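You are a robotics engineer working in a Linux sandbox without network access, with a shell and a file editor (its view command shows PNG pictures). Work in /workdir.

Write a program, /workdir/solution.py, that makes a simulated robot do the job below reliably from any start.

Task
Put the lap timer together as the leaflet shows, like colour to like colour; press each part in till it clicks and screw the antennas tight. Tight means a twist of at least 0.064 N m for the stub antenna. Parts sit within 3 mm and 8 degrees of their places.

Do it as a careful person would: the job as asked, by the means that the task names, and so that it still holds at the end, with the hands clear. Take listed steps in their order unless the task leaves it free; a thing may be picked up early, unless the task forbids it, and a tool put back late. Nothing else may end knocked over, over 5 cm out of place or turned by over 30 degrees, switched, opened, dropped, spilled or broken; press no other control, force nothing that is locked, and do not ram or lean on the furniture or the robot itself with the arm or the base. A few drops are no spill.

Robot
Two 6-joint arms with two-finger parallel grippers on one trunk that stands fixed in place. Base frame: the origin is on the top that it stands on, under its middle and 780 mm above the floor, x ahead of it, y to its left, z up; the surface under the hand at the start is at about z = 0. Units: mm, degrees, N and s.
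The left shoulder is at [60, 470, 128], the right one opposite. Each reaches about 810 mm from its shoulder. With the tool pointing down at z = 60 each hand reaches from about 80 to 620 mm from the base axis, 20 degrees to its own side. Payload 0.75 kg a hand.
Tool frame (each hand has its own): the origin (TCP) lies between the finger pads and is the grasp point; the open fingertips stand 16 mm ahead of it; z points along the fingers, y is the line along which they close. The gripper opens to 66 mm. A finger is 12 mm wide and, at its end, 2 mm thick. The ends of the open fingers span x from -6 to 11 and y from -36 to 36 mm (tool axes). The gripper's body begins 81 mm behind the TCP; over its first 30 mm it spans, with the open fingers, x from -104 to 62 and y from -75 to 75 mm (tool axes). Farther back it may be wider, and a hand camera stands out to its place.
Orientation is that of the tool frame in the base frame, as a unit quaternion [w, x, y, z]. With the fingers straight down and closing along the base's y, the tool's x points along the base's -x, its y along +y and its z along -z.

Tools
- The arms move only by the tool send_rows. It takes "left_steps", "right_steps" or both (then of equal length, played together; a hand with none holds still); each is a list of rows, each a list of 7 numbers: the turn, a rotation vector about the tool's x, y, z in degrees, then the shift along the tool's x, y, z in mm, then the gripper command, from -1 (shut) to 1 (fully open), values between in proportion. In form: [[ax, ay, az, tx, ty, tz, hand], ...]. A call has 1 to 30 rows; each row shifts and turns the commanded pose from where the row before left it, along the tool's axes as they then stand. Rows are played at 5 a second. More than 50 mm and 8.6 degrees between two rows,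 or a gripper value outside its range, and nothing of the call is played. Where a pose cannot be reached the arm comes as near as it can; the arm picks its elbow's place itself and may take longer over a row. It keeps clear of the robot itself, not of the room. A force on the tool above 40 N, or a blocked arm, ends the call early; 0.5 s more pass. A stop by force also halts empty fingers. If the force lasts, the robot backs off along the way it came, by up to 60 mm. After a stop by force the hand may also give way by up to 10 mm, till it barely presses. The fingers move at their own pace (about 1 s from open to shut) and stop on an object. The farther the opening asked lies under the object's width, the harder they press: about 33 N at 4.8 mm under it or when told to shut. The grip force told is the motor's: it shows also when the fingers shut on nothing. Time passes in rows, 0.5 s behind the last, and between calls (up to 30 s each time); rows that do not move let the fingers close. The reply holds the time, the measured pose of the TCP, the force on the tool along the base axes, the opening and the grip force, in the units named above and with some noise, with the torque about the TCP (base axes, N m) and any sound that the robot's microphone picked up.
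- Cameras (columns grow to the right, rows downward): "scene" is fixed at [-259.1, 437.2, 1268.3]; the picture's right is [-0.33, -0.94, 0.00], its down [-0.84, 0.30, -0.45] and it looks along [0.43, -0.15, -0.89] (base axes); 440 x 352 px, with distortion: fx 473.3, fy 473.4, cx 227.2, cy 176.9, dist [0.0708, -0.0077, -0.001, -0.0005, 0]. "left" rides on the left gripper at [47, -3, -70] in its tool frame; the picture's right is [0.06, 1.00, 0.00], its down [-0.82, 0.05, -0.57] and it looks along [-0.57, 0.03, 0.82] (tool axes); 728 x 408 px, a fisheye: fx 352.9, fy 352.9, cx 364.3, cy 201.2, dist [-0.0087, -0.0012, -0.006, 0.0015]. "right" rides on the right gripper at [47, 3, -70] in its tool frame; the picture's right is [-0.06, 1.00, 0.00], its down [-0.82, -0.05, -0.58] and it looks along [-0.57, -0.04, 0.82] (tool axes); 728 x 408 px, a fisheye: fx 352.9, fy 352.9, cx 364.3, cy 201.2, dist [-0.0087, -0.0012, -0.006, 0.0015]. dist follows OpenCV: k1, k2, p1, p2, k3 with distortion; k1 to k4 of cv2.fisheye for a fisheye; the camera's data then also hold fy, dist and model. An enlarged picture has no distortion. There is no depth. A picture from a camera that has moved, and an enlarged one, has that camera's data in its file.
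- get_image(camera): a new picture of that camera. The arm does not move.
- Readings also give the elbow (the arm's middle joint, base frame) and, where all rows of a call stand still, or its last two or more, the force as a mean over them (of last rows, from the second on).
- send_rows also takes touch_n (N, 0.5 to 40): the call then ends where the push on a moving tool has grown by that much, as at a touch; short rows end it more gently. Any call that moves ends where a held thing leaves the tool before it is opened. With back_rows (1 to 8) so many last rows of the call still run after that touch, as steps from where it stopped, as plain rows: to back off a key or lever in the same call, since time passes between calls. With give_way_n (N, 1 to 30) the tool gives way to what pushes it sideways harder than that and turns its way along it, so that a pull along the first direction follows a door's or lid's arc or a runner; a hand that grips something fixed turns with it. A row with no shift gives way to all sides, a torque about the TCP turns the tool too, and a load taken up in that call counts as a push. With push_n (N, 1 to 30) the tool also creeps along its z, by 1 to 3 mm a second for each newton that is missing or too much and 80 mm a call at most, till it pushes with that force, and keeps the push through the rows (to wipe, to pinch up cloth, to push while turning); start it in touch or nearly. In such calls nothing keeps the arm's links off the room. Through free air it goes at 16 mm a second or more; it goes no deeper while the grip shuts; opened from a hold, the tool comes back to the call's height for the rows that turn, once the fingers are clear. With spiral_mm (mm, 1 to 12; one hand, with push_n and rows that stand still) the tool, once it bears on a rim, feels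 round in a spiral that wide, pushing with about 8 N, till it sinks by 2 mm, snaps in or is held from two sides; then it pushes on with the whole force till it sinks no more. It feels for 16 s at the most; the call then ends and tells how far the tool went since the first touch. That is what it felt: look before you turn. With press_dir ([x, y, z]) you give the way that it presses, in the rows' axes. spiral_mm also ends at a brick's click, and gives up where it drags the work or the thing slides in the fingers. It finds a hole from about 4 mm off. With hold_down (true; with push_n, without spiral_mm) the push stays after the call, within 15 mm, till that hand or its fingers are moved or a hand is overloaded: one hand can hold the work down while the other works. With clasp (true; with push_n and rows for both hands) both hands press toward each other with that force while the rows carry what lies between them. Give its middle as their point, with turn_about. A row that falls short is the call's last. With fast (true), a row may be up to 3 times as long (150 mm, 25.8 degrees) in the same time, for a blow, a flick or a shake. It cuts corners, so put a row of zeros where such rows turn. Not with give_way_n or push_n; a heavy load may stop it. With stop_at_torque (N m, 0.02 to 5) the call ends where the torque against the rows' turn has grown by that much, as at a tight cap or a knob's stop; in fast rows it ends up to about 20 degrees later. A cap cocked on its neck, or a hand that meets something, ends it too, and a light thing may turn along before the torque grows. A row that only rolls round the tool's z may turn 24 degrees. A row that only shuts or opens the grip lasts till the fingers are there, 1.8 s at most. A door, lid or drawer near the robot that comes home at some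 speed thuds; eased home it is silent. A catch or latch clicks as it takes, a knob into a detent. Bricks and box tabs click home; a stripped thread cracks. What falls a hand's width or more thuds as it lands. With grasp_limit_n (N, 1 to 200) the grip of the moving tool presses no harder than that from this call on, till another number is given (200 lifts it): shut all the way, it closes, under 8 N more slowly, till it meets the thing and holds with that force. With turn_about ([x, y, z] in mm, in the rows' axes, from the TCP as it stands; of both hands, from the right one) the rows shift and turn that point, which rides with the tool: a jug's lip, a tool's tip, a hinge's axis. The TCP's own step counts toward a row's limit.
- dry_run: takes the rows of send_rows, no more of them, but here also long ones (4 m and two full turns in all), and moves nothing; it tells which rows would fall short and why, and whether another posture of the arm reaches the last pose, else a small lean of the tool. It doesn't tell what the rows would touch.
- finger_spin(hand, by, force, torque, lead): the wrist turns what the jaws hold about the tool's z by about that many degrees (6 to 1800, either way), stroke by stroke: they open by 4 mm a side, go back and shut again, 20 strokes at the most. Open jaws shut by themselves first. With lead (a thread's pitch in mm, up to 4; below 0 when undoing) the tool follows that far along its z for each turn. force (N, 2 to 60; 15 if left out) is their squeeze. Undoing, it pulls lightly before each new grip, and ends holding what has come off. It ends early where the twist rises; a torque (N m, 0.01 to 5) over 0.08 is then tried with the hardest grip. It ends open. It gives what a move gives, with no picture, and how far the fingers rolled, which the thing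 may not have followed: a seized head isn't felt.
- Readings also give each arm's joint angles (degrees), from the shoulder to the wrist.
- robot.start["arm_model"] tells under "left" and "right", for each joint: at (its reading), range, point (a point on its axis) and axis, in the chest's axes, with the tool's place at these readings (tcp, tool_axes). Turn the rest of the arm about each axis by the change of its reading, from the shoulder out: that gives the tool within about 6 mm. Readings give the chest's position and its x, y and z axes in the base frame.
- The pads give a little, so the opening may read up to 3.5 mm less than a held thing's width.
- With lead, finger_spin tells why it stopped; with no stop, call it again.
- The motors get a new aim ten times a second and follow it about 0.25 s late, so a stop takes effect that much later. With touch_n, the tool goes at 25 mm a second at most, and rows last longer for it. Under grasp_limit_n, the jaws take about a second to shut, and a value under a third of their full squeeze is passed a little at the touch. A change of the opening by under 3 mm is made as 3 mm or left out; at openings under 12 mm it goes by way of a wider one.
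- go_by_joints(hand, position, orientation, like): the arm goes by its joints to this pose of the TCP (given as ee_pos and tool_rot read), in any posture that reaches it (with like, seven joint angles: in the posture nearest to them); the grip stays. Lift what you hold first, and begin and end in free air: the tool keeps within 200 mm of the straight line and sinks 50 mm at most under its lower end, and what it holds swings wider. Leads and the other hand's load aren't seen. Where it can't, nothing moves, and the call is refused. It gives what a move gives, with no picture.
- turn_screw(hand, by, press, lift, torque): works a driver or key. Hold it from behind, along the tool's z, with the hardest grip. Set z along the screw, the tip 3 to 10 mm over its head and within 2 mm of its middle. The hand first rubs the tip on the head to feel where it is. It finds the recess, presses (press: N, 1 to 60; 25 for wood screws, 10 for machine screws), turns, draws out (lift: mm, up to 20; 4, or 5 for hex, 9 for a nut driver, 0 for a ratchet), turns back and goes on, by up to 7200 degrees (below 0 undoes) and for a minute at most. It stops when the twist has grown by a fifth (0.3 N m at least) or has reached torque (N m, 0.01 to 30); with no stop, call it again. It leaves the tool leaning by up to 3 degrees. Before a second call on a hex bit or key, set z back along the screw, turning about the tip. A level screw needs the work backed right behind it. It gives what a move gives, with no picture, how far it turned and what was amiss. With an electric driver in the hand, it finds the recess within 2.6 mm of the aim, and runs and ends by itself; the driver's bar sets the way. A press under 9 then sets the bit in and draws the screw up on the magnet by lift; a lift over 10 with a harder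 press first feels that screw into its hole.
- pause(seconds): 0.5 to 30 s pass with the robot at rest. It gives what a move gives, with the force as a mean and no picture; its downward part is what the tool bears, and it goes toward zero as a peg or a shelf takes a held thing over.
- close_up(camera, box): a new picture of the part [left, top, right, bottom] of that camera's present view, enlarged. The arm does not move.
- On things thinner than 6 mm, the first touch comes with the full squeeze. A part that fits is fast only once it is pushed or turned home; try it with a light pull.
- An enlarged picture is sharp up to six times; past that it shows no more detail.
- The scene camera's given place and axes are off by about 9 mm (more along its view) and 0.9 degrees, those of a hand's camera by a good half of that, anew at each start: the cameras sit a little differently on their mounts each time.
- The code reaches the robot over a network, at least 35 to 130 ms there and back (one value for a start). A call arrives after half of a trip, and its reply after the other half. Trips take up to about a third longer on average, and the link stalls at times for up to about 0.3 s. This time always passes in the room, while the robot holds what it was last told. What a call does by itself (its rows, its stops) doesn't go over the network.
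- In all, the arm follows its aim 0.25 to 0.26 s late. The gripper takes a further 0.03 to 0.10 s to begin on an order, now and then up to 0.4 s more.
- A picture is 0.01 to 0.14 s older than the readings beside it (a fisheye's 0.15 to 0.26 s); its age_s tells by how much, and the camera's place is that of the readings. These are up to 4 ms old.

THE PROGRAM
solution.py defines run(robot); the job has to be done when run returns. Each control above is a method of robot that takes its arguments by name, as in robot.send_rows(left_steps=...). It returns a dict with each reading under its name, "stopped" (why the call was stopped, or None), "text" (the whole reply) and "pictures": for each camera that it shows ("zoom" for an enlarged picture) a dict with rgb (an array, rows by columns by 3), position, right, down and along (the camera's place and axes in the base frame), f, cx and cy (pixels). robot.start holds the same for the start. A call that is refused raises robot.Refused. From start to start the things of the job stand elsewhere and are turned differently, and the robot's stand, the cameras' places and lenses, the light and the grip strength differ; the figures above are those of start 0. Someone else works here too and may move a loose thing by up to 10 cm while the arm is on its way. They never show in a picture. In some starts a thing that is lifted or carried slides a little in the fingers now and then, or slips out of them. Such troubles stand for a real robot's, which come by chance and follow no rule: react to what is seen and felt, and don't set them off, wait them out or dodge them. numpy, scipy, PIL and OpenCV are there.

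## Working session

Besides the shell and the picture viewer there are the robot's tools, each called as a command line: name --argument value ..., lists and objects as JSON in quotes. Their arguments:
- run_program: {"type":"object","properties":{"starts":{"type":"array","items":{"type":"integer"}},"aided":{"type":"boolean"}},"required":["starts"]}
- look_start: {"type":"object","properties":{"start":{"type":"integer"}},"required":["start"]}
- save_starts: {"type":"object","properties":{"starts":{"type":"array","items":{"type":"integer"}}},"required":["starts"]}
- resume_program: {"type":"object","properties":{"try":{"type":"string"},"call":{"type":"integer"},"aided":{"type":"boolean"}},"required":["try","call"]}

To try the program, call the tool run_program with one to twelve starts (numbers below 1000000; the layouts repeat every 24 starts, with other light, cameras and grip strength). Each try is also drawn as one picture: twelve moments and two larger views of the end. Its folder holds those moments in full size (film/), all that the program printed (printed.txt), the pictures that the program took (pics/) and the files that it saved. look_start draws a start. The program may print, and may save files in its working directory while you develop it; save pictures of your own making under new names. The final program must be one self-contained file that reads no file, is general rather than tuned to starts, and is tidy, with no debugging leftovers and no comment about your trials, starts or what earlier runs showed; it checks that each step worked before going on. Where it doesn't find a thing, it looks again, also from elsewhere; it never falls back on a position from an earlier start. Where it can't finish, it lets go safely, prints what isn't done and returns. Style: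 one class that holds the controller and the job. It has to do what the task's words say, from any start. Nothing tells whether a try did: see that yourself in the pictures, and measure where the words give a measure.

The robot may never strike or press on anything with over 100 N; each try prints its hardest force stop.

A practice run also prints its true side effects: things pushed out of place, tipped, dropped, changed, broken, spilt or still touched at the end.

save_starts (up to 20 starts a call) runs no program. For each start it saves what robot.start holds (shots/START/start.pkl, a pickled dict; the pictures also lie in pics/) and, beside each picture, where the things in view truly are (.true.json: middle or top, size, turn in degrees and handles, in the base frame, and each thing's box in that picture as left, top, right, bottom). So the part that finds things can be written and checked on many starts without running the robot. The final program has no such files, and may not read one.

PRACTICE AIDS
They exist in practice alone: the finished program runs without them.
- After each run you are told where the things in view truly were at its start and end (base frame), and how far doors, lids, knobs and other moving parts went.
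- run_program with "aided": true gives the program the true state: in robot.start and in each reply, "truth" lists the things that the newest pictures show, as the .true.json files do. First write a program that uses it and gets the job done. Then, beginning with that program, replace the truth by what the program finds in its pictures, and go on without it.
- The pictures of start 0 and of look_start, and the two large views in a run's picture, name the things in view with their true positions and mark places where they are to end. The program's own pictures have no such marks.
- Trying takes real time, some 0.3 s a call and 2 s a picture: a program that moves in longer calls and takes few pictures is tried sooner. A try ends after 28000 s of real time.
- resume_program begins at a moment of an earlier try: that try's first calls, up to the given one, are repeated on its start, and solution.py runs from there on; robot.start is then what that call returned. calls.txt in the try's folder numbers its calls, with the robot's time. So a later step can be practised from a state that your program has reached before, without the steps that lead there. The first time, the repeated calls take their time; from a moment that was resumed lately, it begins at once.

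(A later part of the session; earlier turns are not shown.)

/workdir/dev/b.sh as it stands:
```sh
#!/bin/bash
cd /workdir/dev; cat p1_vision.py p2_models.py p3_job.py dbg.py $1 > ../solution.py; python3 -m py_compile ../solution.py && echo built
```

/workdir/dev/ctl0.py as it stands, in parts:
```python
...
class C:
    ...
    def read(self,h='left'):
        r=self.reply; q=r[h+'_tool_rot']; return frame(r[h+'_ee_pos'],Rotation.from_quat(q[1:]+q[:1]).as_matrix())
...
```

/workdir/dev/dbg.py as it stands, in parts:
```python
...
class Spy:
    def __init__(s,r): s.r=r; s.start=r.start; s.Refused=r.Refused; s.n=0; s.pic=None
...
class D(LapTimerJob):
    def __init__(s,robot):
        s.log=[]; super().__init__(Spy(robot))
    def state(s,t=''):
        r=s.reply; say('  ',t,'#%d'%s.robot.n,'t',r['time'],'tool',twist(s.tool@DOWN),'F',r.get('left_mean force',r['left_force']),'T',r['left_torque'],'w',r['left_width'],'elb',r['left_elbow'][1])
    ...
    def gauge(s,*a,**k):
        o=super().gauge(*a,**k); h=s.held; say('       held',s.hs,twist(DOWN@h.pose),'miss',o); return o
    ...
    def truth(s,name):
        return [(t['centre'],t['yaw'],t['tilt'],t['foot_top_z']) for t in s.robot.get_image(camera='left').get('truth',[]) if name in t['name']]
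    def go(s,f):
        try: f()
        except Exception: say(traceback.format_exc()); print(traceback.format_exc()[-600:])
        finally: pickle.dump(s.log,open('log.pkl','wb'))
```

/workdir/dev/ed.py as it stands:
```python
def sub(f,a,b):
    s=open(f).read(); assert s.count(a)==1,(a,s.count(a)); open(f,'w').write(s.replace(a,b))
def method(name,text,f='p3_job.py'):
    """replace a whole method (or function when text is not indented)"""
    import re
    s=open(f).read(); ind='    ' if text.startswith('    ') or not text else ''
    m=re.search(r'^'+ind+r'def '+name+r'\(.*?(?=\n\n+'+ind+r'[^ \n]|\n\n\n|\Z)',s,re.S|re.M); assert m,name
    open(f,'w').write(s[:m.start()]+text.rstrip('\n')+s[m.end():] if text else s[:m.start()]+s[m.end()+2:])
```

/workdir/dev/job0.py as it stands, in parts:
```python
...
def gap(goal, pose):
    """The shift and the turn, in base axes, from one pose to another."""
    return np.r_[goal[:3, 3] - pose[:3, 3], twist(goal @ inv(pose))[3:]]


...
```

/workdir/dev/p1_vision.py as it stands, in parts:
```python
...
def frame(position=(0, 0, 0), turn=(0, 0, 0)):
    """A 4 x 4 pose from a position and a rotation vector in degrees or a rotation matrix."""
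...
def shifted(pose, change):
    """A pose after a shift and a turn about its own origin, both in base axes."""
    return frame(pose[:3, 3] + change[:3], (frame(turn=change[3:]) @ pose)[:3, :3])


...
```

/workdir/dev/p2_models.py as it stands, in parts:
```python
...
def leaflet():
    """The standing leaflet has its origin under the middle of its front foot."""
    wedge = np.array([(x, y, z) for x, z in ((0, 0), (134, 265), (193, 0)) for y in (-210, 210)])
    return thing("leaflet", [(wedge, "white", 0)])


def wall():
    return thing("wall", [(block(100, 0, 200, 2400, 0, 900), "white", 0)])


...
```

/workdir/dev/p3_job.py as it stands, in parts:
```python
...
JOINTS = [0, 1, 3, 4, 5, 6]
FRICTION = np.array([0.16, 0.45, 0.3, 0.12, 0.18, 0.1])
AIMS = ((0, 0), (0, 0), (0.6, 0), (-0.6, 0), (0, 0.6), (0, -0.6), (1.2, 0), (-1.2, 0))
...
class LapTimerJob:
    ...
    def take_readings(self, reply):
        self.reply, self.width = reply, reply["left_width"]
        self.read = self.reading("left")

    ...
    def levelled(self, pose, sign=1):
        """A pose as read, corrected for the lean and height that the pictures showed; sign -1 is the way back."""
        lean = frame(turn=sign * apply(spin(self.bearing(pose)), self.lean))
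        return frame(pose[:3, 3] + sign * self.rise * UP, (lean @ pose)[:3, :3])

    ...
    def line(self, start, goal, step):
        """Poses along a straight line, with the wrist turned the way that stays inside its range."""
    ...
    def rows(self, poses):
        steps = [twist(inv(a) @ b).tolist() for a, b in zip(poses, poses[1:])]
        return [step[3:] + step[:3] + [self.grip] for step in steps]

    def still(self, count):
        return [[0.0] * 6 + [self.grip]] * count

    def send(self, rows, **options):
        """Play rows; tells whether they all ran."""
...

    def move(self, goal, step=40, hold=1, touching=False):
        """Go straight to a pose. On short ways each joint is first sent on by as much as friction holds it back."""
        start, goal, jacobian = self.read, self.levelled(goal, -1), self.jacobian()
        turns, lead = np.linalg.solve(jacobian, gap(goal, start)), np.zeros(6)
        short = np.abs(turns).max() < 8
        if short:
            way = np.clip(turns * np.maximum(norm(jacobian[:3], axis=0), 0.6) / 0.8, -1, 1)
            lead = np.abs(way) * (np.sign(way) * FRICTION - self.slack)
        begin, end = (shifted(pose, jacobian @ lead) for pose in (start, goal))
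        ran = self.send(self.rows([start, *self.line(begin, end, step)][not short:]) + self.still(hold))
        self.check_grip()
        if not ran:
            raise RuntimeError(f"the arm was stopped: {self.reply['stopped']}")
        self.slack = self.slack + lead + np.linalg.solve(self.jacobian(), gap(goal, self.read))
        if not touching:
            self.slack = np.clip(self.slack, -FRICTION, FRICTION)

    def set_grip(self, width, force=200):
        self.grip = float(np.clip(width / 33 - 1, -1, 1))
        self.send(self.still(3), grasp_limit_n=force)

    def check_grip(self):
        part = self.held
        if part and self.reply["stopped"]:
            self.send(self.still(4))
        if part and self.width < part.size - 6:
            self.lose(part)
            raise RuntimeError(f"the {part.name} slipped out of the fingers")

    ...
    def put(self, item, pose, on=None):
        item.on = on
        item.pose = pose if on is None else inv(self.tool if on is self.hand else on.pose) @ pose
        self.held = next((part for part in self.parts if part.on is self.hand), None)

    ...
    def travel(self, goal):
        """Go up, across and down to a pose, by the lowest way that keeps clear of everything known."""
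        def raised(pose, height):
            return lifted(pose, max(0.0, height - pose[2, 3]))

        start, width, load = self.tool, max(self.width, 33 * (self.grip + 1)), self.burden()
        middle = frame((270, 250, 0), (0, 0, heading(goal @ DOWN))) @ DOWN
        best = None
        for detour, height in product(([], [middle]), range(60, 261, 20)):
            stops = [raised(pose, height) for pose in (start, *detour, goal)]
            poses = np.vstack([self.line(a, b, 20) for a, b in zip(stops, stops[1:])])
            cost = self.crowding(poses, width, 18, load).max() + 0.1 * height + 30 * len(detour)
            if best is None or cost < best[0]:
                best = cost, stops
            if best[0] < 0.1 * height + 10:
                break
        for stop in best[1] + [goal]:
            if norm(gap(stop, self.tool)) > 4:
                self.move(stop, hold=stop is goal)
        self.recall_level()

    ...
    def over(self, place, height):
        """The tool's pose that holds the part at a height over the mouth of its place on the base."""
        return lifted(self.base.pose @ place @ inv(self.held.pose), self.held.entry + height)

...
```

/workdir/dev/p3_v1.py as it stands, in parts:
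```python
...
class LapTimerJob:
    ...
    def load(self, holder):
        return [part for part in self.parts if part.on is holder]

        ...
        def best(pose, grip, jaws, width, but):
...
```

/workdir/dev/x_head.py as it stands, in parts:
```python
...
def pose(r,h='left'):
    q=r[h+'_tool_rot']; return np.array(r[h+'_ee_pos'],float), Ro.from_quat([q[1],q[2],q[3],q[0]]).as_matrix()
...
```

```bash
cd /workdir/runs; ls -d 02*; awk '/===== cell/{c++} c>=1' 023_start3/dbg.txt | head -90 | cut -c1-190
```

```text
020_start22
020_start3
021_start22
022_start22
023_start22
023_start3
===== cell #314 p83
   grip cost 8 tool [430.7  25.9  20.3  -0.2   0.8  44.6] open 40 0.2s
   ! call 316 ['left hand out of reach, approached as far as the arm can: row 11 (row 11: the arm is stretched; short by 6.0 mm and 2.0 degrees)']
   ! call 317 ['left hand out of reach, approached as far as the arm can: row 1 (row 1: the arm is stretched; short by 9.0 mm and 2.0 degrees)']
   travelled 7s #317 t 383.1 tool [429.7  30.  112.1  -0.5   0.1  42.8] F [1.0, 0.2, 1.5] T [0.12, 0.22, -0.02] w 40.4 elb 249.1
    p83 seek cell 0.94 [437.1  29.2   2.4  -0.4   0.7 135.8] 0s
   grip cost 41 tool [437.8  30.   13.4  -0.6   0.2  45.8] open 40 0.2s
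   travelled 3s #320 t 385.9 tool [437.   30.7  69.4  -0.9   0.8  45.9] F [0.6, -1.0, -4.0] T [-0.19, -0.14, -0.03] w 40.4 elb 256.1
    p84 sight 0.93 377 [437.4  26.8   6.6   0.3   1.2 135.7]
    p85 sight 0.87 419 [437.4  27.1   7.3   2.3   2.5 135.7]
    p86 sight 0.81 542 [437.4  27.1   7.8  -1.    3.1 135.7]
    p87 sight 0.83 549 [437.5  26.9   8.2  -4.    3.9 135.5]
    p88 sight 0.82 543 [437.6  26.9   8.   -7.3   5.5 135.3]
   grip #331 t 394.8 tool [435.7  30.2  16.9  -4.4   0.2  45.7] F [6.38, -6.64, 0.87] T [0.1, 0.17, 0.0] w 16.8 elb 264.0
   travelled 12s #335 t 402.9 tool [246.8 332.3  79.7   0.1  -0.6 -90.3] F [1.0, 0.3, 2.1] T [0.08, 0.22, 0.02] w 16.8 elb 484.1
    p89 base 0.56 199 [299.  292.7  -0.8] lean [-0.6 -1.2] rise -1.1 FAILED
    p89 seek base 0.15 [292.2 297.9   5.5   2.8   0.4   0.6] 2s
    p89 base 0.56 199 [298.7 291.7  -0.8] lean [-0.5 -1.2] rise -0.2 
       held 0.81 0.78 [-2.2 -0.1 -9.4  0.9  1.4 90.1] miss [ 0.4  3.4 33.7]
    p90 base 0.48 172 [298.7 291.7  -0.8] lean [-0.5 -1.2] rise -0.2 FAILED
    p90 seek base 0.13 [300.4 319.9   0.9   6.8  -2.8 179.1] 2s
    p90 base 0.48 172 [298.2 291.1  -0.9] lean [-0.5 -1.2] rise -0.4 
       held 0.80 0.77 [-2.2 -0.1 -9.4  0.9  1.4 90.1] miss [-2.6  2.3  8.3]
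    p91 base 0.51 154 [298.2 291.1  -0.9] lean [-0.5 -1.2] rise -0.4 FAILED
    p91 seek base 0.05 [276.9 314.4  -0.1  -2.5  -2.6  -0.4] 1s
    p91 base 0.51 154 [298.2 291.4  -1. ] lean [-0.5 -1.2] rise -0.5 
       held 0.80 0.77 [-2.2 -0.1 -9.5  0.7  1.1 90.1] miss [-3.3  1.7  0.8]
      peck from [ 0.9 -0.4  1.6] #346
    p92 base 0.44 144 [298.2 291.4  -1. ] lean [-0.5 -1.2] rise -0.5 FAILED
    p92 seek base 0.04 [277.7 315.9  -3.3   0.3   1.1   0.7] 1s
    p92 base 0.44 144 [298.3 291.6  -0.9] lean [-0.4 -1.1] rise -0.7 
       held 0.73 0.73 [-2.2  0.  -9.7  1.3  1.8 90.3] miss [ 1.3 -0.5 -3.2]
   before #348 t 420.0 tool [248.6 328.9  44.   -0.6  -1.2 -91.1] F [1.3, -0.5, 2.7] T [0.06, 0.2, 0.03] w 16.8 elb 468.1
   ! call 349 ['heard: snap', 'stopped in row 7: the force on the tool passed its limit at 46 N (the readings are from after the stop)']
   pushed #350 t 424.5 tool [246.2 329.4  30.   -0.3  -2.6 -91.1] F [-1.55, 1.25, -0.77] T [-0.12, -0.12, 0.01] w 16.8 elb 465.0
    p93 base 0.59 256 [299.1 291.7  -1. ] lean [-0.3 -0.9] rise -0.8 
    seat 0.98 292 [-51.6  39.7  24.2   2.9  -0.8   0.1] off 1.0
===== cell #354 p94
   grip cost 2 tool [150.  313.7  18.3   0.3   0.1 -76.3] open 40 0.2s
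   travelled 4s #356 t 431.3 tool [150.  313.5 103.7   0.6  -0.  -76.3] F [1.0, -1.2, 2.6] T [0.0, -0.11, -0.05] w 40.0 elb 550.9
    p94 seek cell 0.93 [153.4 314.2   6.3   2.   -1.   13.6] 0s
   grip cost 6 tool [153.5 312.8  17.3   2.3   0.7 -76.4] open 40 0.2s
   travelled 2s #358 t 432.9 tool [150.4 310.6  73.1   2.3   1.1 -76.2] F [1.0, -0.9, 3.6] T [0.11, 0.11, 0.01] w 40.0 elb 527.0
    p95 sight 0.92 354 [153.8 314.5   1.3   2.1  -1.7  13.4]
    p96 sight 0.83 467 [152.9 313.7   8.3   3.2  -1.9  13.6]
    p97 sight 0.79 540 [152.9 313.4   8.4   1.6   1.3  13.6]
    p98 sight 0.80 532 [152.2 313.6   8.4   0.4   4.5  13.5]
   grip #367 t 440.2 tool [152.5 312.4  18.    0.2   2.5 -76.3] F [1.63, -3.64, -0.16] T [0.11, -0.03, -0.05] w 16.8 elb 483.0
   travelled 6s #371 t 445.1 tool [247.3 253.2  76.2   1.2   1.6 -91.4] F [-3.2, 2.8, -0.1] T [0.13, 0.19, 0.01] w 16.8 elb 441.0
    p99 base 0.67 245 [300.6 291.8  -0.8] lean [-0.4 -1. ] rise -0.9 
       held 0.78 0.75 [-1.6 -0.  -9.  -0.5 -0.  90.3] miss [ 0.1  1.8 29.7]
    p100 base 0.67 185 [300.2 292.1  -0.8] lean [-0.4 -1.1] rise -0.8 
       held 0.65 0.67 [-1.6 -0.1 -9.4 -1.  -0.7 90.4] miss [ 3.  -2.9 11.9]
    p101 base 0.67 202 [300.3 292.   -0.8] lean [-0.4 -1.2] rise -1.0 
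       held 0.76 0.58 [-1.6  0.  -9.1 -0.7 -0.2 90.2] miss [-0.   0.8  1.9]
      peck from [-0.5 -1.3  1.7] #382
    p102 base 0.67 201 [300.3 291.9  -0.8] lean [-0.4 -1.3] rise -0.5 
       held 0.75 0.72 [-1.6  0.  -8.9 -0.7 -0.2 90.3] miss [ 0.5 -0.4 -1.5]
      peck from [-0.4 -0.1  1.9] #386
    p103 base 0.66 178 [300.2 292.   -0.8] lean [-0.4 -1.3] rise -0.6 
       held 0.74 0.71 [-1.6 -0.  -8.8 -0.8 -0.3 90.3] miss [ 1.9 -1.3 -1.6]
      peck from [ 0.9 -0.3  1.9] #391
    p104 base 0.65 185 [300.4 291.9  -0.8] lean [-0.4 -1.3] rise -0.9 
       held 0.72 0.60 [-1.6 -0.  -8.6 -0.9 -0.4 90.3] miss [ 2.3 -0.2 -1.5]
      peck from [-1.2  0.   1.6] #399
    p105 base 0.66 201 [300.4 291.9  -0.8] lean [-0.4 -1.3] rise -0.9 
       held 0.72 0.58 [-1.6 -0.  -8.6 -1.  -0.5 90.3] miss [ 1.2 -0.3 -1.6]
      peck from [0.  2.2 0.7] #407
    p106 base 0.62 204 [300.  292.1  -0.8] lean [-0.4 -1.3] rise -0.7 
       held 0.60 0.75 SLID [-1.8 -0.  -8.   2.5  3.9 90.3] miss [ 1.5  1.7 -1.4]
      peck from [ 0.1 -1.   1.8] #412
    p107 base 0.65 179 [300.  291.7  -0.9] lean [-0.3 -1.3] rise -0.2 
       held 0.67 0.66 [-1.7 -0.  -7.9  2.1  3.7 90.3] miss [ 1.8 -0.3 -1.7]
   before #414 t 491.0 tool [249.5 252.1  43.8  -2.8  -4.4 -91.3] F [0.2, 0.8, 6.3] T [0.0, 0.18, -0.01] w 16.8 elb 437.1
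   pushed #415 t 494.3 tool [246.1 251.8  30.9  -3.   -5.5 -91.3] F [-2.88, 1.56, 24.63] T [0.41, 0.37, -0.07] w 14.4 elb 432.8
   before #415 t 494.3 tool [246.1 251.8  30.9  -3.   -5.5 -91.3] F [-2.88, 1.56, 24.63] T [0.41, 0.37, -0.07] w 14.4 elb 432.8
   ! call 416 ['stopped in row 3: the force on the tool passed its limit at 47 N (the readings are from after the stop)']
   pushed #417 t 496.8 tool [246.1 251.8  31.1  -3.   -5.6 -91.3] F [1.01, -1.17, 2.7] T [0.04, 0.15, -0.01] w 14.4 elb 432.8
TROUBLE the cell did not click
===== cell #418 p108
   travelled 4s #420 t 501.0 tool [247.2 251.4  76.9  -2.4  -3.7 -91.6] F [-3.0, 3.8, -2.8] T [-0.22, -0.08, 0.03] w 14.4 elb 452.1
    p108 base 0.69 219 [300.1 291.8  -0.8] lean [-0.4 -1.2] rise -0.4 
       held 0.19 0.48 multi 0.60 SLID [-1.7 -0.2  0.4 -3.5 -1.5 89.8] miss [ 0.4 -0.  39.3]
    p109 base 0.65 199 [300.8 291.7  -0.8] lean [-0.4 -1.2] rise -0.9 
       held 0.66 0.67 [-1.7 -0.1  0.7 -3.7 -1.5 90. ] miss [-0.1  1.2 12.1]
    p110 base 0.61 188 [300.5 292.1  -0.8] lean [-0.4 -1.2] rise -1.0 
       held 0.65 0.65 [-1.7 -0.1  0.7 -3.7 -1.5 90. ] miss [ 0.2 -2.1  6.3]
      peck from [ 0.3 -0.1  0.5] #428
    p111 base 0.60 218 [300.5 292.1  -1. ] lean [-0.4 -1.2] rise -1.0 
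       held 0.65 0.66 [-1.7 -0.1  0.7 -3.6 -1.4 90.1] miss [ 1.5  0.5 -3.5]
```

```bash
cd /workdir/dev; python3 show.py 023_start3 88 90 92 94 97 99 100 101 -s 0.42 -c 4 -raw
```

```text
(728, 728, 3)
```

View /workdir/v/a.png

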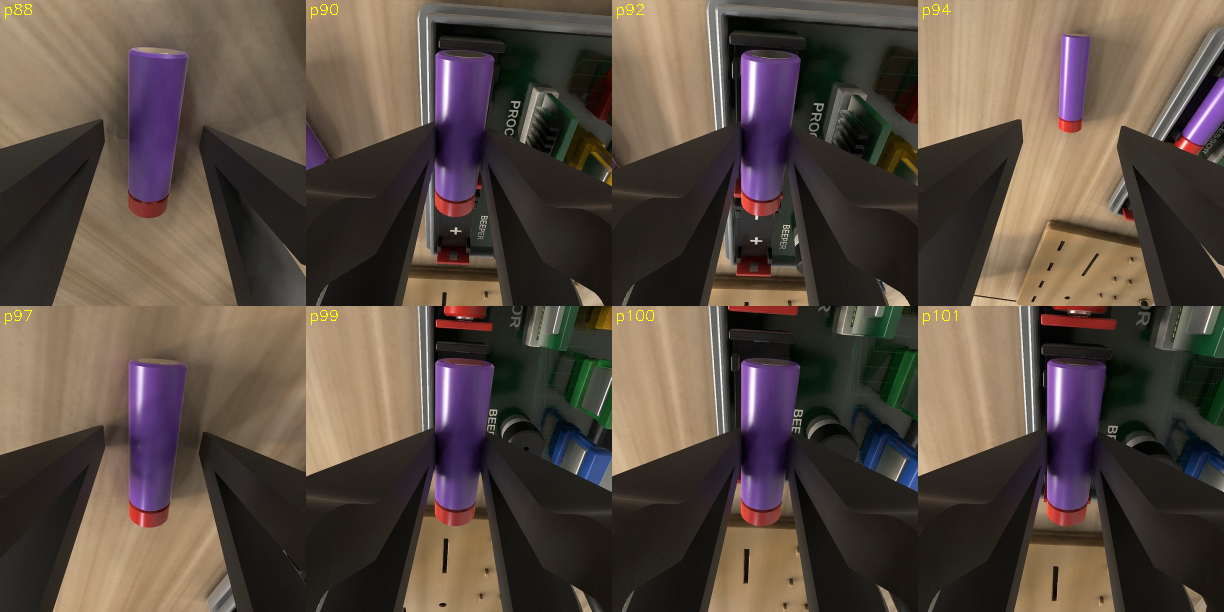

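```bash
cd /workdir/dev; python3 show.py 023_start3 93 102 107 108 111 112 -s 0.56 -c 3 -raw; awk '/===== cell/{c++} c>=3' ../runs/023_start3/dbg.txt | tail -n +10 | head -30 | cut -c1-170
```

```text
(728, 728, 3)
    p111 base 0.60 218 [300.5 292.1  -1. ] lean [-0.4 -1.2] rise -1.0 
       held 0.65 0.66 [-1.7 -0.1  0.7 -3.6 -1.4 90.1] miss [ 1.5  0.5 -3.5]
   before #430 t 512.2 tool [250.  252.8  33.3   3.4   1.2 -90.9] F [1.1, -0.4, 3.0] T [0.12, 0.19, 0.03] w 14.4 elb 417.0
   ! call 431 ['stopped in row 5: the force on the tool passed its limit at 48 N (the readings are from after the stop)']
   pushed #432 t 515.3 tool [248.  252.2  30.3   3.4   0.2 -91. ] F [0.44, -0.21, 1.67] T [-0.05, 0.08, 0.01] w 14.4 elb 418.1
   before #432 t 515.3 tool [248.  252.2  30.3   3.4   0.2 -91. ] F [0.44, -0.21, 1.67] T [-0.05, 0.08, 0.01] w 14.4 elb 418.1
   ! call 433 ['stopped in row 4: the force on the tool passed its limit at 55 N (the readings are from after the stop)']
   pushed #434 t 518.0 tool [247.8 252.2  30.3   3.4  -1.1 -91.2] F [0.91, -0.76, 1.49] T [0.02, 0.08, 0.02] w 14.4 elb 421.0
TROUBLE the cell did not click
===== cell #435 p112
   travelled 4s #437 t 521.9 tool [249.2 252.4  68.3   3.6   0.8 -90.8] F [-2.4, 4.0, -1.0] T [-0.1, -0.13, -0.05] w 14.4 elb 436.1
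    p112 base 0.69 238 [300.9 292.3  -0.8] lean [-0.4 -1.5] rise -1.8 
       held 0.68 0.67 [-1.7 -0.1  0.7 -3.7 -1.5 90.2] miss [ 1.7  0.5 31.4]
    p113 base 0.63 202 [300.6 292.   -0.9] lean [-0.5 -1.4] rise -1.1 
       held 0.70 0.69 [-1.7 -0.2  0.6 -3.5 -1.4 90.1] miss [ 1.1 -1.1 13. ]
    p114 base 0.63 208 [300.4 292.   -0.9] lean [-0.5 -1.3] rise -1.1 
       held 0.68 0.67 [-1.7 -0.1  0.6 -3.6 -1.4 90.2] miss [-0.6  0.5  4.4]
      peck from [-0.2  0.8  1.8] #448
    p115 base 0.64 224 [300.3 292.2  -0.9] lean [-0.5 -1.3] rise -0.7 
       held 0.60 0.69 [-1.7  0.1  0.2 -2.5 -0.  90.2] miss [ 1.1  0.3 -2.2]
   before #450 t 534.5 tool [249.2 252.7  35.    3.5   1.1 -90.9] F [0.5, -0.9, 3.0] T [0.16, 0.12, 0.01] w 14.0 elb 418.0
   ! call 451 ['stopped in row 5: the force on the tool passed its limit at 48 N (the readings are from after the stop)']
   pushed #452 t 537.6 tool [246.8 252.2  30.6   3.6   0.  -91.4] F [0.01, 0.72, 1.51] T [-0.17, -0.01, 0.05] w 14.0 elb 418.0
   before #452 t 537.6 tool [246.8 252.2  30.6   3.6   0.  -91.4] F [0.01, 0.72, 1.51] T [-0.17, -0.01, 0.05] w 14.0 elb 418.0
   ! call 453 ['stopped in row 4: the force on the tool passed its limit at 53 N (the readings are from after the stop)']
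   pushed #454 t 540.2 tool [246.6 252.3  30.6   3.6  -1.3 -91.5] F [-0.08, 1.21, 2.17] T [-0.13, -0.02, 0.04] w 14.0 elb 421.0
TROUBLE the cell did not click
===== cell #455 p116
   travelled 5s #457 t 544.1 tool [247.6 252.4  67.5   2.2   0.1 -91.1] F [0.4, -1.8, -4.6] T [-0.09, -0.17, -0.05] w 14.0 elb 438.0
    p116 base 0.66 229 [300.5 292.2  -0.6] lean [-0.3 -1.4] rise -2.0 
```

View /workdir/v/a.png

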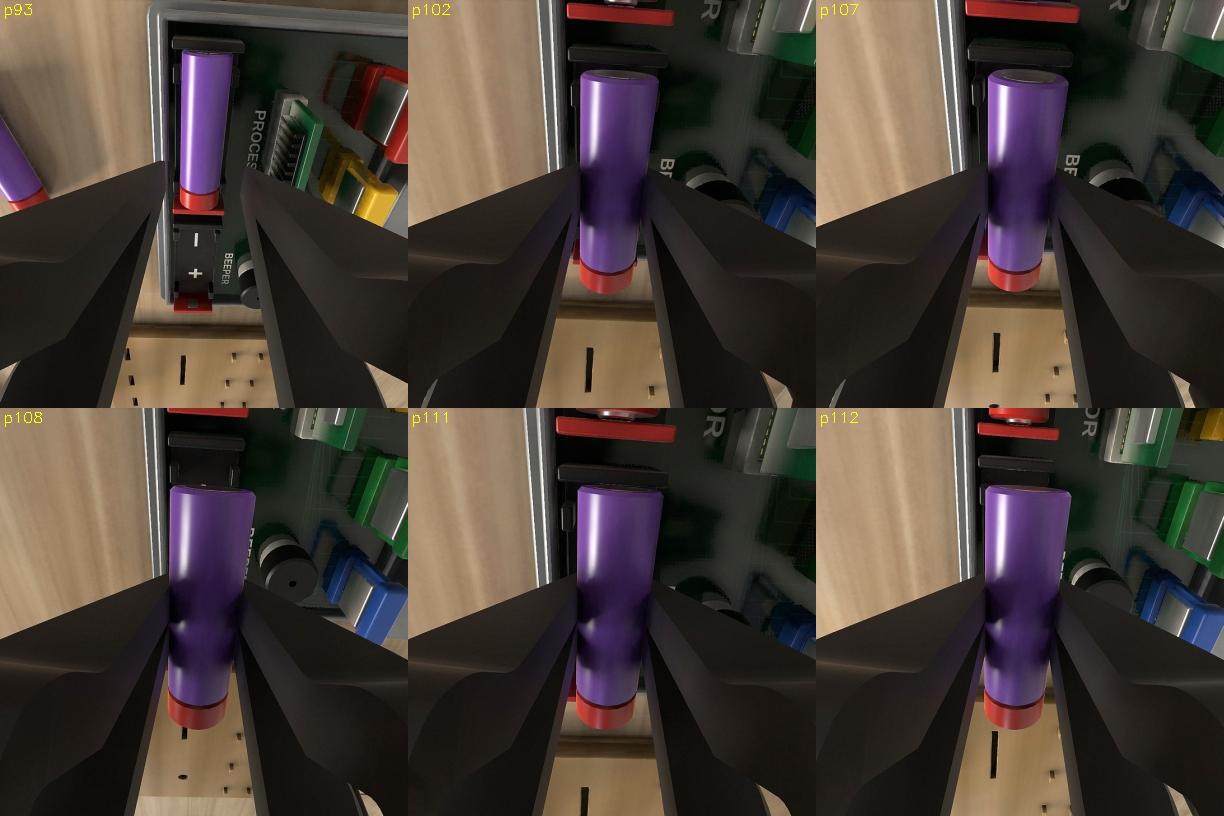

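```bash
cd /workdir/dev; grep -n -A22 "def move(" p3_v1.py; cat x3.py | head -40; head -5 ../runs/023_start3/calls.txt | cut -c1-200; sed -n 378,384p ../runs/023_start3/calls.txt | cut -c1-160; python3 -c "
import json,glob
T=json.load(open(glob.glob('/workdir/shots/3/pics/*scene*.true.json')[0])); T=T if isinstance(T,list) else T.get('things',T)
for t in T: print({k:v for k,v in t.items() if k!='box'})"
```

```text
97:    def move(self, goal, step=40, hold=1):
98-        """Go straight to a pose. On short ways each joint is sent on by as much as its friction holds it back."""
99-        start, goal, jacobian = self.read, self.levelled(goal, -1), self.jacobian()
100-        turns = np.linalg.solve(jacobian, gap(goal, start))
101-        short = np.abs(turns).max() < 8
102-        if short:
103-            way = np.sign(turns) * (np.abs(turns) * np.maximum(norm(jacobian[:3], axis=0), 0.6) > 0.15)
104-            turns = np.abs(way) * (turns + way * FRICTION - self.slack)
105-            change = jacobian @ turns
106-            goal = frame(start[:3, 3] + change[:3], (frame(turn=change[3:]) @ start)[:3, :3])
107-        ran = self.send(self.rows(self.line(start, goal, step)) + self.still(hold))
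108-        self.check_grip()
109-        if not ran:
110-            raise RuntimeError(f"the arm was stopped: {self.reply['stopped']}")
111-        if short:
112-            made = np.linalg.solve(jacobian, gap(self.read, start))
113-            self.slack = np.where(way * made > 0.08, way * FRICTION, self.slack + turns - made)
114-        else:
115-            self.slack = self.slack + np.linalg.solve(self.jacobian(), gap(goal, start))
116-        self.slack = np.clip(self.slack, -FRICTION, FRICTION)
117-
118-    def set_grip(self, width, force=200):
119-        self.grip = float(np.clip(width / 33 - 1, -1, 1))
def run(robot):
    j=D(robot)
    def f():
        j.park_right_arm(); data=[]
        for spot,yaw,pitch in (((315,310,100),0,0),((380,240,90),-50,-24)):
            j.move(frame(spot,(0,0,yaw))@DOWN@frame(turn=(0,pitch,0)),hold=4)
            for axis,n in ((0,1),(1,1),(0,4)):
                tr=[]
                for sgn in [1]*12+[-1]*14:
                    start=j.read; goal=frame(np.eye(3)[axis]*0.6*sgn/n)@start
                    j.send(j.rows([start,goal])*n+j.still(1)); tr.append(np.r_[twist(j.read@DOWN),np.array(j.reply['left_joint angles'])[JOINTS],j.reply['left_force']])
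                data.append(np.array(tr))
        pickle.dump(data,open('fr.pkl','wb'))
    j.go(f)
1 2.4 s send_rows
2 4.4 s send_rows
3 4.5 s close_up
4 4.9 s close_up
5 17.3 s send_rows
378 450.9 s send_rows
379 452.1 s send_rows
380 453.2 s send_rows
381 454.4 s send_rows
382 455.6 s send_rows
383 457.4 s send_rows
384 457.4 s close_up
{'name': 'red receiver card', 'centre': [193.0, 42.0, 24.0], 'size': [26.0, 9.0, 39.0], 'yaw': -90.0, 'tilt': 0, 'foot_top_z': [5.0, 44.0]}
{'name': 'yellow receiver card', 'centre': [193.0, 134.0, 24.0], 'size': [26.0, 9.0, 39.0], 'yaw': -90.0, 'tilt': 0, 'foot_top_z': [5.0, 44.0]}
{'name': 'green receiver card', 'centre': [193.0, -4.0, 24.0], 'size': [26.0, 9.0, 39.0], 'yaw': -90.0, 'tilt': 0, 'foot_top_z': [5.0, 44.0]}
{'name': 'blue receiver card', 'centre': [193.0, 88.0, 24.0], 'size': [26.0, 9.0, 39.0], 'yaw': -90.0, 'tilt': 0, 'foot_top_z': [5.0, 44.0]}
{'name': 'processor card', 'centre': [238.0, 107.0, 24.0], 'size': [58.0, 9.0, 38.0], 'yaw': -90.0, 'tilt': 0, 'foot_top_z': [5.0, 43.0]}
{'name': 'round beeper', 'centre': [173.0, 225.0, 11.0], 'size': [22.0, 22.0, 22.0], 'yaw': -142.0, 'tilt': 0, 'foot_top_z': [0.0, 22.0]}
{'name': 'purple cell', 'centre': [436.0, 25.0, 9.0], 'size': [65.0, 18.0, 18.0], 'yaw': 46.0, 'tilt': 0, 'foot_top_z': [0.0, 18.0]}
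{'name': 'purple cell', 'centre': [149.0, 311.0, 9.0], 'size': [65.0, 18.0, 18.0], 'yaw': -76.0, 'tilt': 0, 'foot_top_z': [0.0, 18.0]}
{'name': 'timer hood', 'centre': [327.0, 485.0, 32.0], 'size': [172.0, 114.0, 64.0], 'yaw': -167.0, 'tilt': 0, 'foot_top_z': [0.0, 64.0]}
{'name': 'stub antenna', 'centre': [353.0, 134.0, 39.0], 'size': [16.0, 16.0, 70.0], 'yaw': -90.0, 'tilt': 0, 'foot_top_z': [4.0, 74.0]}
{'name': 'stub antenna', 'centre': [353.0, 88.0, 39.0], 'size': [16.0, 16.0, 70.0], 'yaw': -90.0, 'tilt': 0, 'foot_top_z': [4.0, 74.0]}
{'name': 'stub antenna', 'centre': [353.0, 42.0, 39.0], 'size': [16.0, 16.0, 70.0], 'yaw': -90.0, 'tilt': 0, 'foot_top_z': [4.0, 74.0]}
{'name': 'stub antenna', 'centre': [353.0, -4.0, 39.0], 'size': [16.0, 16.0, 70.0], 'yaw': -90.0, 'tilt': 0, 'foot_top_z': [4.0, 74.0]}
{'name': 'timer parts rack', 'centre': [272.0, 65.0, 10.0], 'size': [190.0, 203.0, 19.0], 'yaw': -90.0, 'tilt': 0, 'foot_top_z': [0.0, 19.0]}
{'name': 'timer base', 'centre': [297.0, 290.0, 18.0], 'size': [172.0, 150.0, 36.0], 'yaw': -90.0, 'tilt': 0, 'foot_top_z': [0.0, 36.0]}
{'name': 'flight battery', 'centre': [367.0, -250.0, 19.0], 'size': [36.0, 76.0, 38.0], 'yaw': -90.0, 'tilt': 0, 'foot_top_z': [0.0, 38.0]}
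```

```bash
cd /workdir/dev; cat > /tmp/e.py <<'EOF'
import sys; sys.path.insert(0,'/workdir/dev')
from ed import *
f='p3_job.py'
sub(f,"FRICTION = np.array([0.16, 0.45, 0.3, 0.12, 0.18, 0.1])","FRICTION = np.array([0.13, 0.45, 0.3, 0.1, 0.15, 0.08])")
method('move','''    def move(self, goal, step=40, hold=1, touching=False):
        """Go straight to a pose. On short ways each joint is first sent on by as much as friction holds it back."""
        start, goal, jacobian = self.read, self.levelled(goal, -1), self.jacobian()
        turns = np.linalg.solve(jacobian, gap(goal, start))
        way = np.clip(turns * np.maximum(norm(jacobian[:3], axis=0), 0.6) / 0.8, -1, 1) * (np.abs(turns).max() < 8)
        lead = np.abs(way) * (np.sign(way) * FRICTION - self.slack)
        begin, end = (shifted(pose, jacobian @ lead) for pose in (start, goal))
        ran = self.send(self.rows([start, *self.line(begin, end, step)]) + self.still(hold))
        self.check_grip()
        if not ran:
            raise RuntimeError(f"the arm was stopped: {self.reply['stopped']}")
        turns, left = (np.linalg.solve(self.jacobian(), gap(goal, pose)) for pose in (start, self.read))
        self.slack = self.slack + lead + left
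        if not touching:
            followed = np.sign(turns) * (turns - left) > 0.08
            self.slack = np.where(followed, np.sign(turns) * FRICTION, np.clip(self.slack, -FRICTION, FRICTION))

    def settle(self, goal, within):
        """Creep up to a pose till the readings agree with it."""
        for _ in range(6):
            self.move(goal, 8)
            if norm(gap(goal, self.tool)[:3] * (1, 1, 0.5)) < within:
                break
''')
sub(f,'''        for stop in best[1] + [goal]:
            if norm(gap(stop, self.tool)) > 4:
                self.move(stop, hold=stop is goal)
''','''        for stop in best[1]:
            if min(norm(gap(stop, self.tool)), norm(gap(stop, goal))) > 4:
                self.move(stop, hold=0)
        self.move(goal, hold=2)
''')
open('dbg.py','a').write('''    def resume(s,run,call):
        log=pickle.load(open('/workdir/runs/'+run+'/log.pkl','rb')); k=max(i for i,l in enumerate(log) if l['call']<=call); l=log[k]; n=log[min(k+1,len(log)-1)]
        s.robot.n=call; s.lean,s.rise,s.mount,s.gain,s.hold=n['lean'],n['rise'],l['mount'],l['gain'],l['hold']; s.levels=[(s.read[:3,3],s.lean,s.rise)]
        s.room+=[wall(),leaflet()]; now=s.read; s.read=n['read']
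        for it,(name,p,on) in zip([s.base,s.rack,*s.parts,*s.room],n['things']):
            s.put(it,p,dict(hand=s.hand,base=s.base,rack=s.rack).get(on) if p is not None else None); it.done=on=='base' and not it.threaded
        s.read=now; s.grip=-1.0 if s.held else s.width/33-1
''')
EOF
python3 /tmp/e.py; python3 - <<'EOF'
import pickle
s=pickle.load(open('/workdir/shots/3/start.pkl','rb')); print(list(s.keys()))
EOF
grep -n "resume\|start\[" /workdir/dev/job0.py /workdir/dev/dbg0.py /workdir/dev/ctl0.py | head
```

```text
['stopped', 'text', 'time', 'left_ee_pos', 'left_tool_rot', 'left_force', 'left_torque', 'left_width', 'left_gripper_force', 'left_joint angles', 'left_elbow', 'right_ee_pos', 'right_tool_rot', 'right_force', 'right_torque', 'right_width', 'right_gripper_force', 'right_joint angles', 'right_elbow', 'chest position', 'chest axes', 'pictures', 'arm_model']
/workdir/dev/job0.py:39:        self.arm = robot.start["arm_model"]["left"]
/workdir/dev/job0.py:40:        self.shoulder = np.array(robot.start["chest position"]) + self.arm["point"][0]
/workdir/dev/job0.py:42:        self.nominal = inv(self.read) @ make_view(robot.start["pictures"]["left"]).told
/workdir/dev/job0.py:107:            goal = frame(start[:3, 3] + change[:3], (frame(turn=change[3:]) @ start)[:3, :3])
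/workdir/dev/dbg0.py:19:    return [t for t in robot.start['truth'] if t['name']==name]
/workdir/dev/ctl0.py:12:        self.robot=robot; self.reply=robot.start; self.arm=robot.start['arm_model']['left']
```

```bash
cd /workdir/dev; cat > /tmp/e.py <<'EOF'
import sys; sys.path.insert(0,'/workdir/dev')
from ed import *
sub('dbg.py','''    def __init__(s,robot):
        s.log=[]; super().__init__(Spy(robot))
''','''    def __init__(s,robot,run=None,call=0):
        import os
        s.log=[]; spy=Spy(robot)
        if run:
            p='/workdir/runs/'+run+'/start.pkl'
            spy.start=pickle.load(open(p if os.path.exists(p) else '/workdir/shots/%s/start.pkl'%run.split('start')[1],'rb'))
        pickle.dump(dict(spy.start),open('start.pkl','wb'))
        super().__init__(spy)
        if run: s.take_readings(robot.start); s.resume(run,call)
''')
EOF
python3 /tmp/e.py
cat > x4.py <<'EOF'
def run(robot):
    j=D(robot,'023_start3',378)
    def f():
        part=j.held; place=part.seat
        j.move(j.over(place,6),8); j.gauge(place,20)
        for y in (-2,-1,0,0.7,1.4,2.1,2.8,3.5,4.5):
            aim=frame((0,y,0))@place
            j.settle(j.over(aim,2),0.4)
            j.move(j.over(aim,-7),1.5,touching=True); m=j.gauge(place,0); j.state('y %.1f'%y)
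            print(y,m,j.reply['left_force'],j.truth('cell')[-1:],j.truth('base'))
    j.go(f)
EOF
./b.sh x4.py
```

```text
built
```

resume_program --try "023_start3" --call 378 --aided true

```text
start 3: the program ran to its end; ended at 539 s after 84 calls; force stops 1, the hardest at 46 N; side effects: lt cell2 is still touched; picture: runs/024_start3/film.png
truly, at the start (base frame, mm): red receiver card middle [193.0, 42.0, 24.0], turned -90.0 degrees; yellow receiver card middle [193.0, 134.0, 24.0], turned -90.0 degrees; green receiver card middle [193.0, -4.0, 24.0], turned -90.0 degrees; blue receiver card middle [193.0, 88.0, 24.0], turned -90.0 degrees; processor card middle [238.0, 107.0, 24.0], turned -90.0 degrees; round beeper middle [173.0, 225.0, 11.0], turned -142.0 degrees; purple cell middle [436.0, 25.0, 9.0], turned 46.0 degrees; purple cell middle [149.0, 311.0, 9.0], turned -76.0 degrees; timer hood middle [327.0, 485.0, 32.0], turned -167.0 degrees; stub antenna middle [353.0, 134.0, 39.0], turned -90.0 degrees; stub antenna middle [353.0, 88.0, 39.0], turned -90.0 degrees; stub antenna middle [353.0, 42.0, 39.0], turned -90.0 degrees; stub antenna middle [353.0, -4.0, 39.0], turned -90.0 degrees; timer parts rack middle [272.0, 65.0, 10.0], turned -90.0 degrees; timer base middle [297.0, 290.0, 18.0], turned -90.0 degrees; flight battery middle [367.0, -250.0, 19.0], turned -90.0 degrees
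truly, at the end (base frame, mm): red receiver card middle [315.0, 347.0, 31.0], turned -90.0 degrees; yellow receiver card middle [315.0, 309.0, 32.0], turned -90.0 degrees; green receiver card middle [315.0, 272.0, 32.0], turned -90.0 degrees; blue receiver card middle [315.0, 233.0, 32.0], turned -90.0 degrees; processor card middle [280.0, 317.0, 32.0], turned -90.0 degrees; round beeper middle [283.0, 239.0, 23.0], turned -123.0 degrees; purple cell middle [245.0, 329.0, 23.0], turned -90.0 degrees; purple cell middle [247.0, 254.0, 34.0], turned -90.0 degrees; timer hood middle [327.0, 485.0, 32.0], turned -167.0 degrees; stub antenna middle [353.0, 135.0, 39.0], turned -90.0 degrees; stub antenna middle [353.0, 89.0, 39.0], turned -90.0 degrees; stub antenna middle [353.0, 43.0, 39.0], turned -90.0 degrees; stub antenna middle [352.0, -3.0, 39.0], turned -90.0 degrees; timer base middle [297.0, 290.0, 18.0], turned -90.0 degrees; timer parts rack middle [271.0, 66.0, 10.0], turned -90.0 degrees; spare motor middle [312.0, -453.0, 20.0], turned -35.0 degrees
-2 [ 1.6 -1.1 -4.7] [-0.9, 1.1, 8.0] [([247.0, 250.0, 32.0], -91.0, 8, [19.0, 46.0])] [([297.0, 290.0, 18.0], -90.0, 0, [0.0, 36.0])]
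-1 [ 1.3 -0.9 -4.8] [-2.2, 0.6, 7.7] [([247.0, 249.0, 32.0], -90.0, 9, [18.0, 46.0])] [([297.0, 290.0, 18.0], -90.0, 0, [0.0, 36.0])]
0 [ 1.  -0.3 -4.7] [0.8, 1.0, 5.7] [([246.0, 250.0, 32.0], -90.0, 9, [18.0, 46.0])] [([297.0, 290.0, 18.0], -90.0, 0, [0.0, 36.0])]
0.7 [ 1.5 -0.5 -4.9] [-1.1, 2.5, 8.9] [([247.0, 250.0, 32.0], -90.0, 9, [18.0, 46.0])] [([297.0, 290.0, 18.0], -90.0, 0, [0.0, 36.0])]
1.4 [ 1.1  1.  -5.4] [-0.1, -2.9, 2.6] [([247.0, 251.0, 32.0], -90.0, 5, [20.0, 43.0])] [([297.0, 290.0, 18.0], -90.0, 0, [0.0, 36.0])]
2.1 [ 1.7  1.  -5.1] [0.1, -1.7, 3.4] [([247.0, 252.0, 32.0], -90.0, 5, [20.0, 43.0])] [([297.0, 290.0, 18.0], -90.0, 0, [0.0, 36.0])]
2.8 [ 1.9  0.9 -3.2] [-0.4, -1.4, 7.0] [([247.0, 251.0, 33.0], -90.0, 7, [20.0, 47.0])] [([297.0, 290.0, 18.0], -90.0, 0, [0.0, 36.0])]
3.5 [ 1.8  2.8 -5.4] [-1.3, -0.3, 6.8] [([247.0, 253.0, 33.0], -90.0, 8, [20.0, 47.0])] [([297.0, 290.0, 18.0], -90.0, 0, [0.0, 36.0])]
4.5 [ 1.9  5.4 -2.2] [-1.7, 1.7, 5.8] [([247.0, 254.0, 34.0], -90.0, 7, [20.0, 47.0])] [([297.0, 290.0, 18.0], -90.0, 0, [0.0, 36.0])]
```

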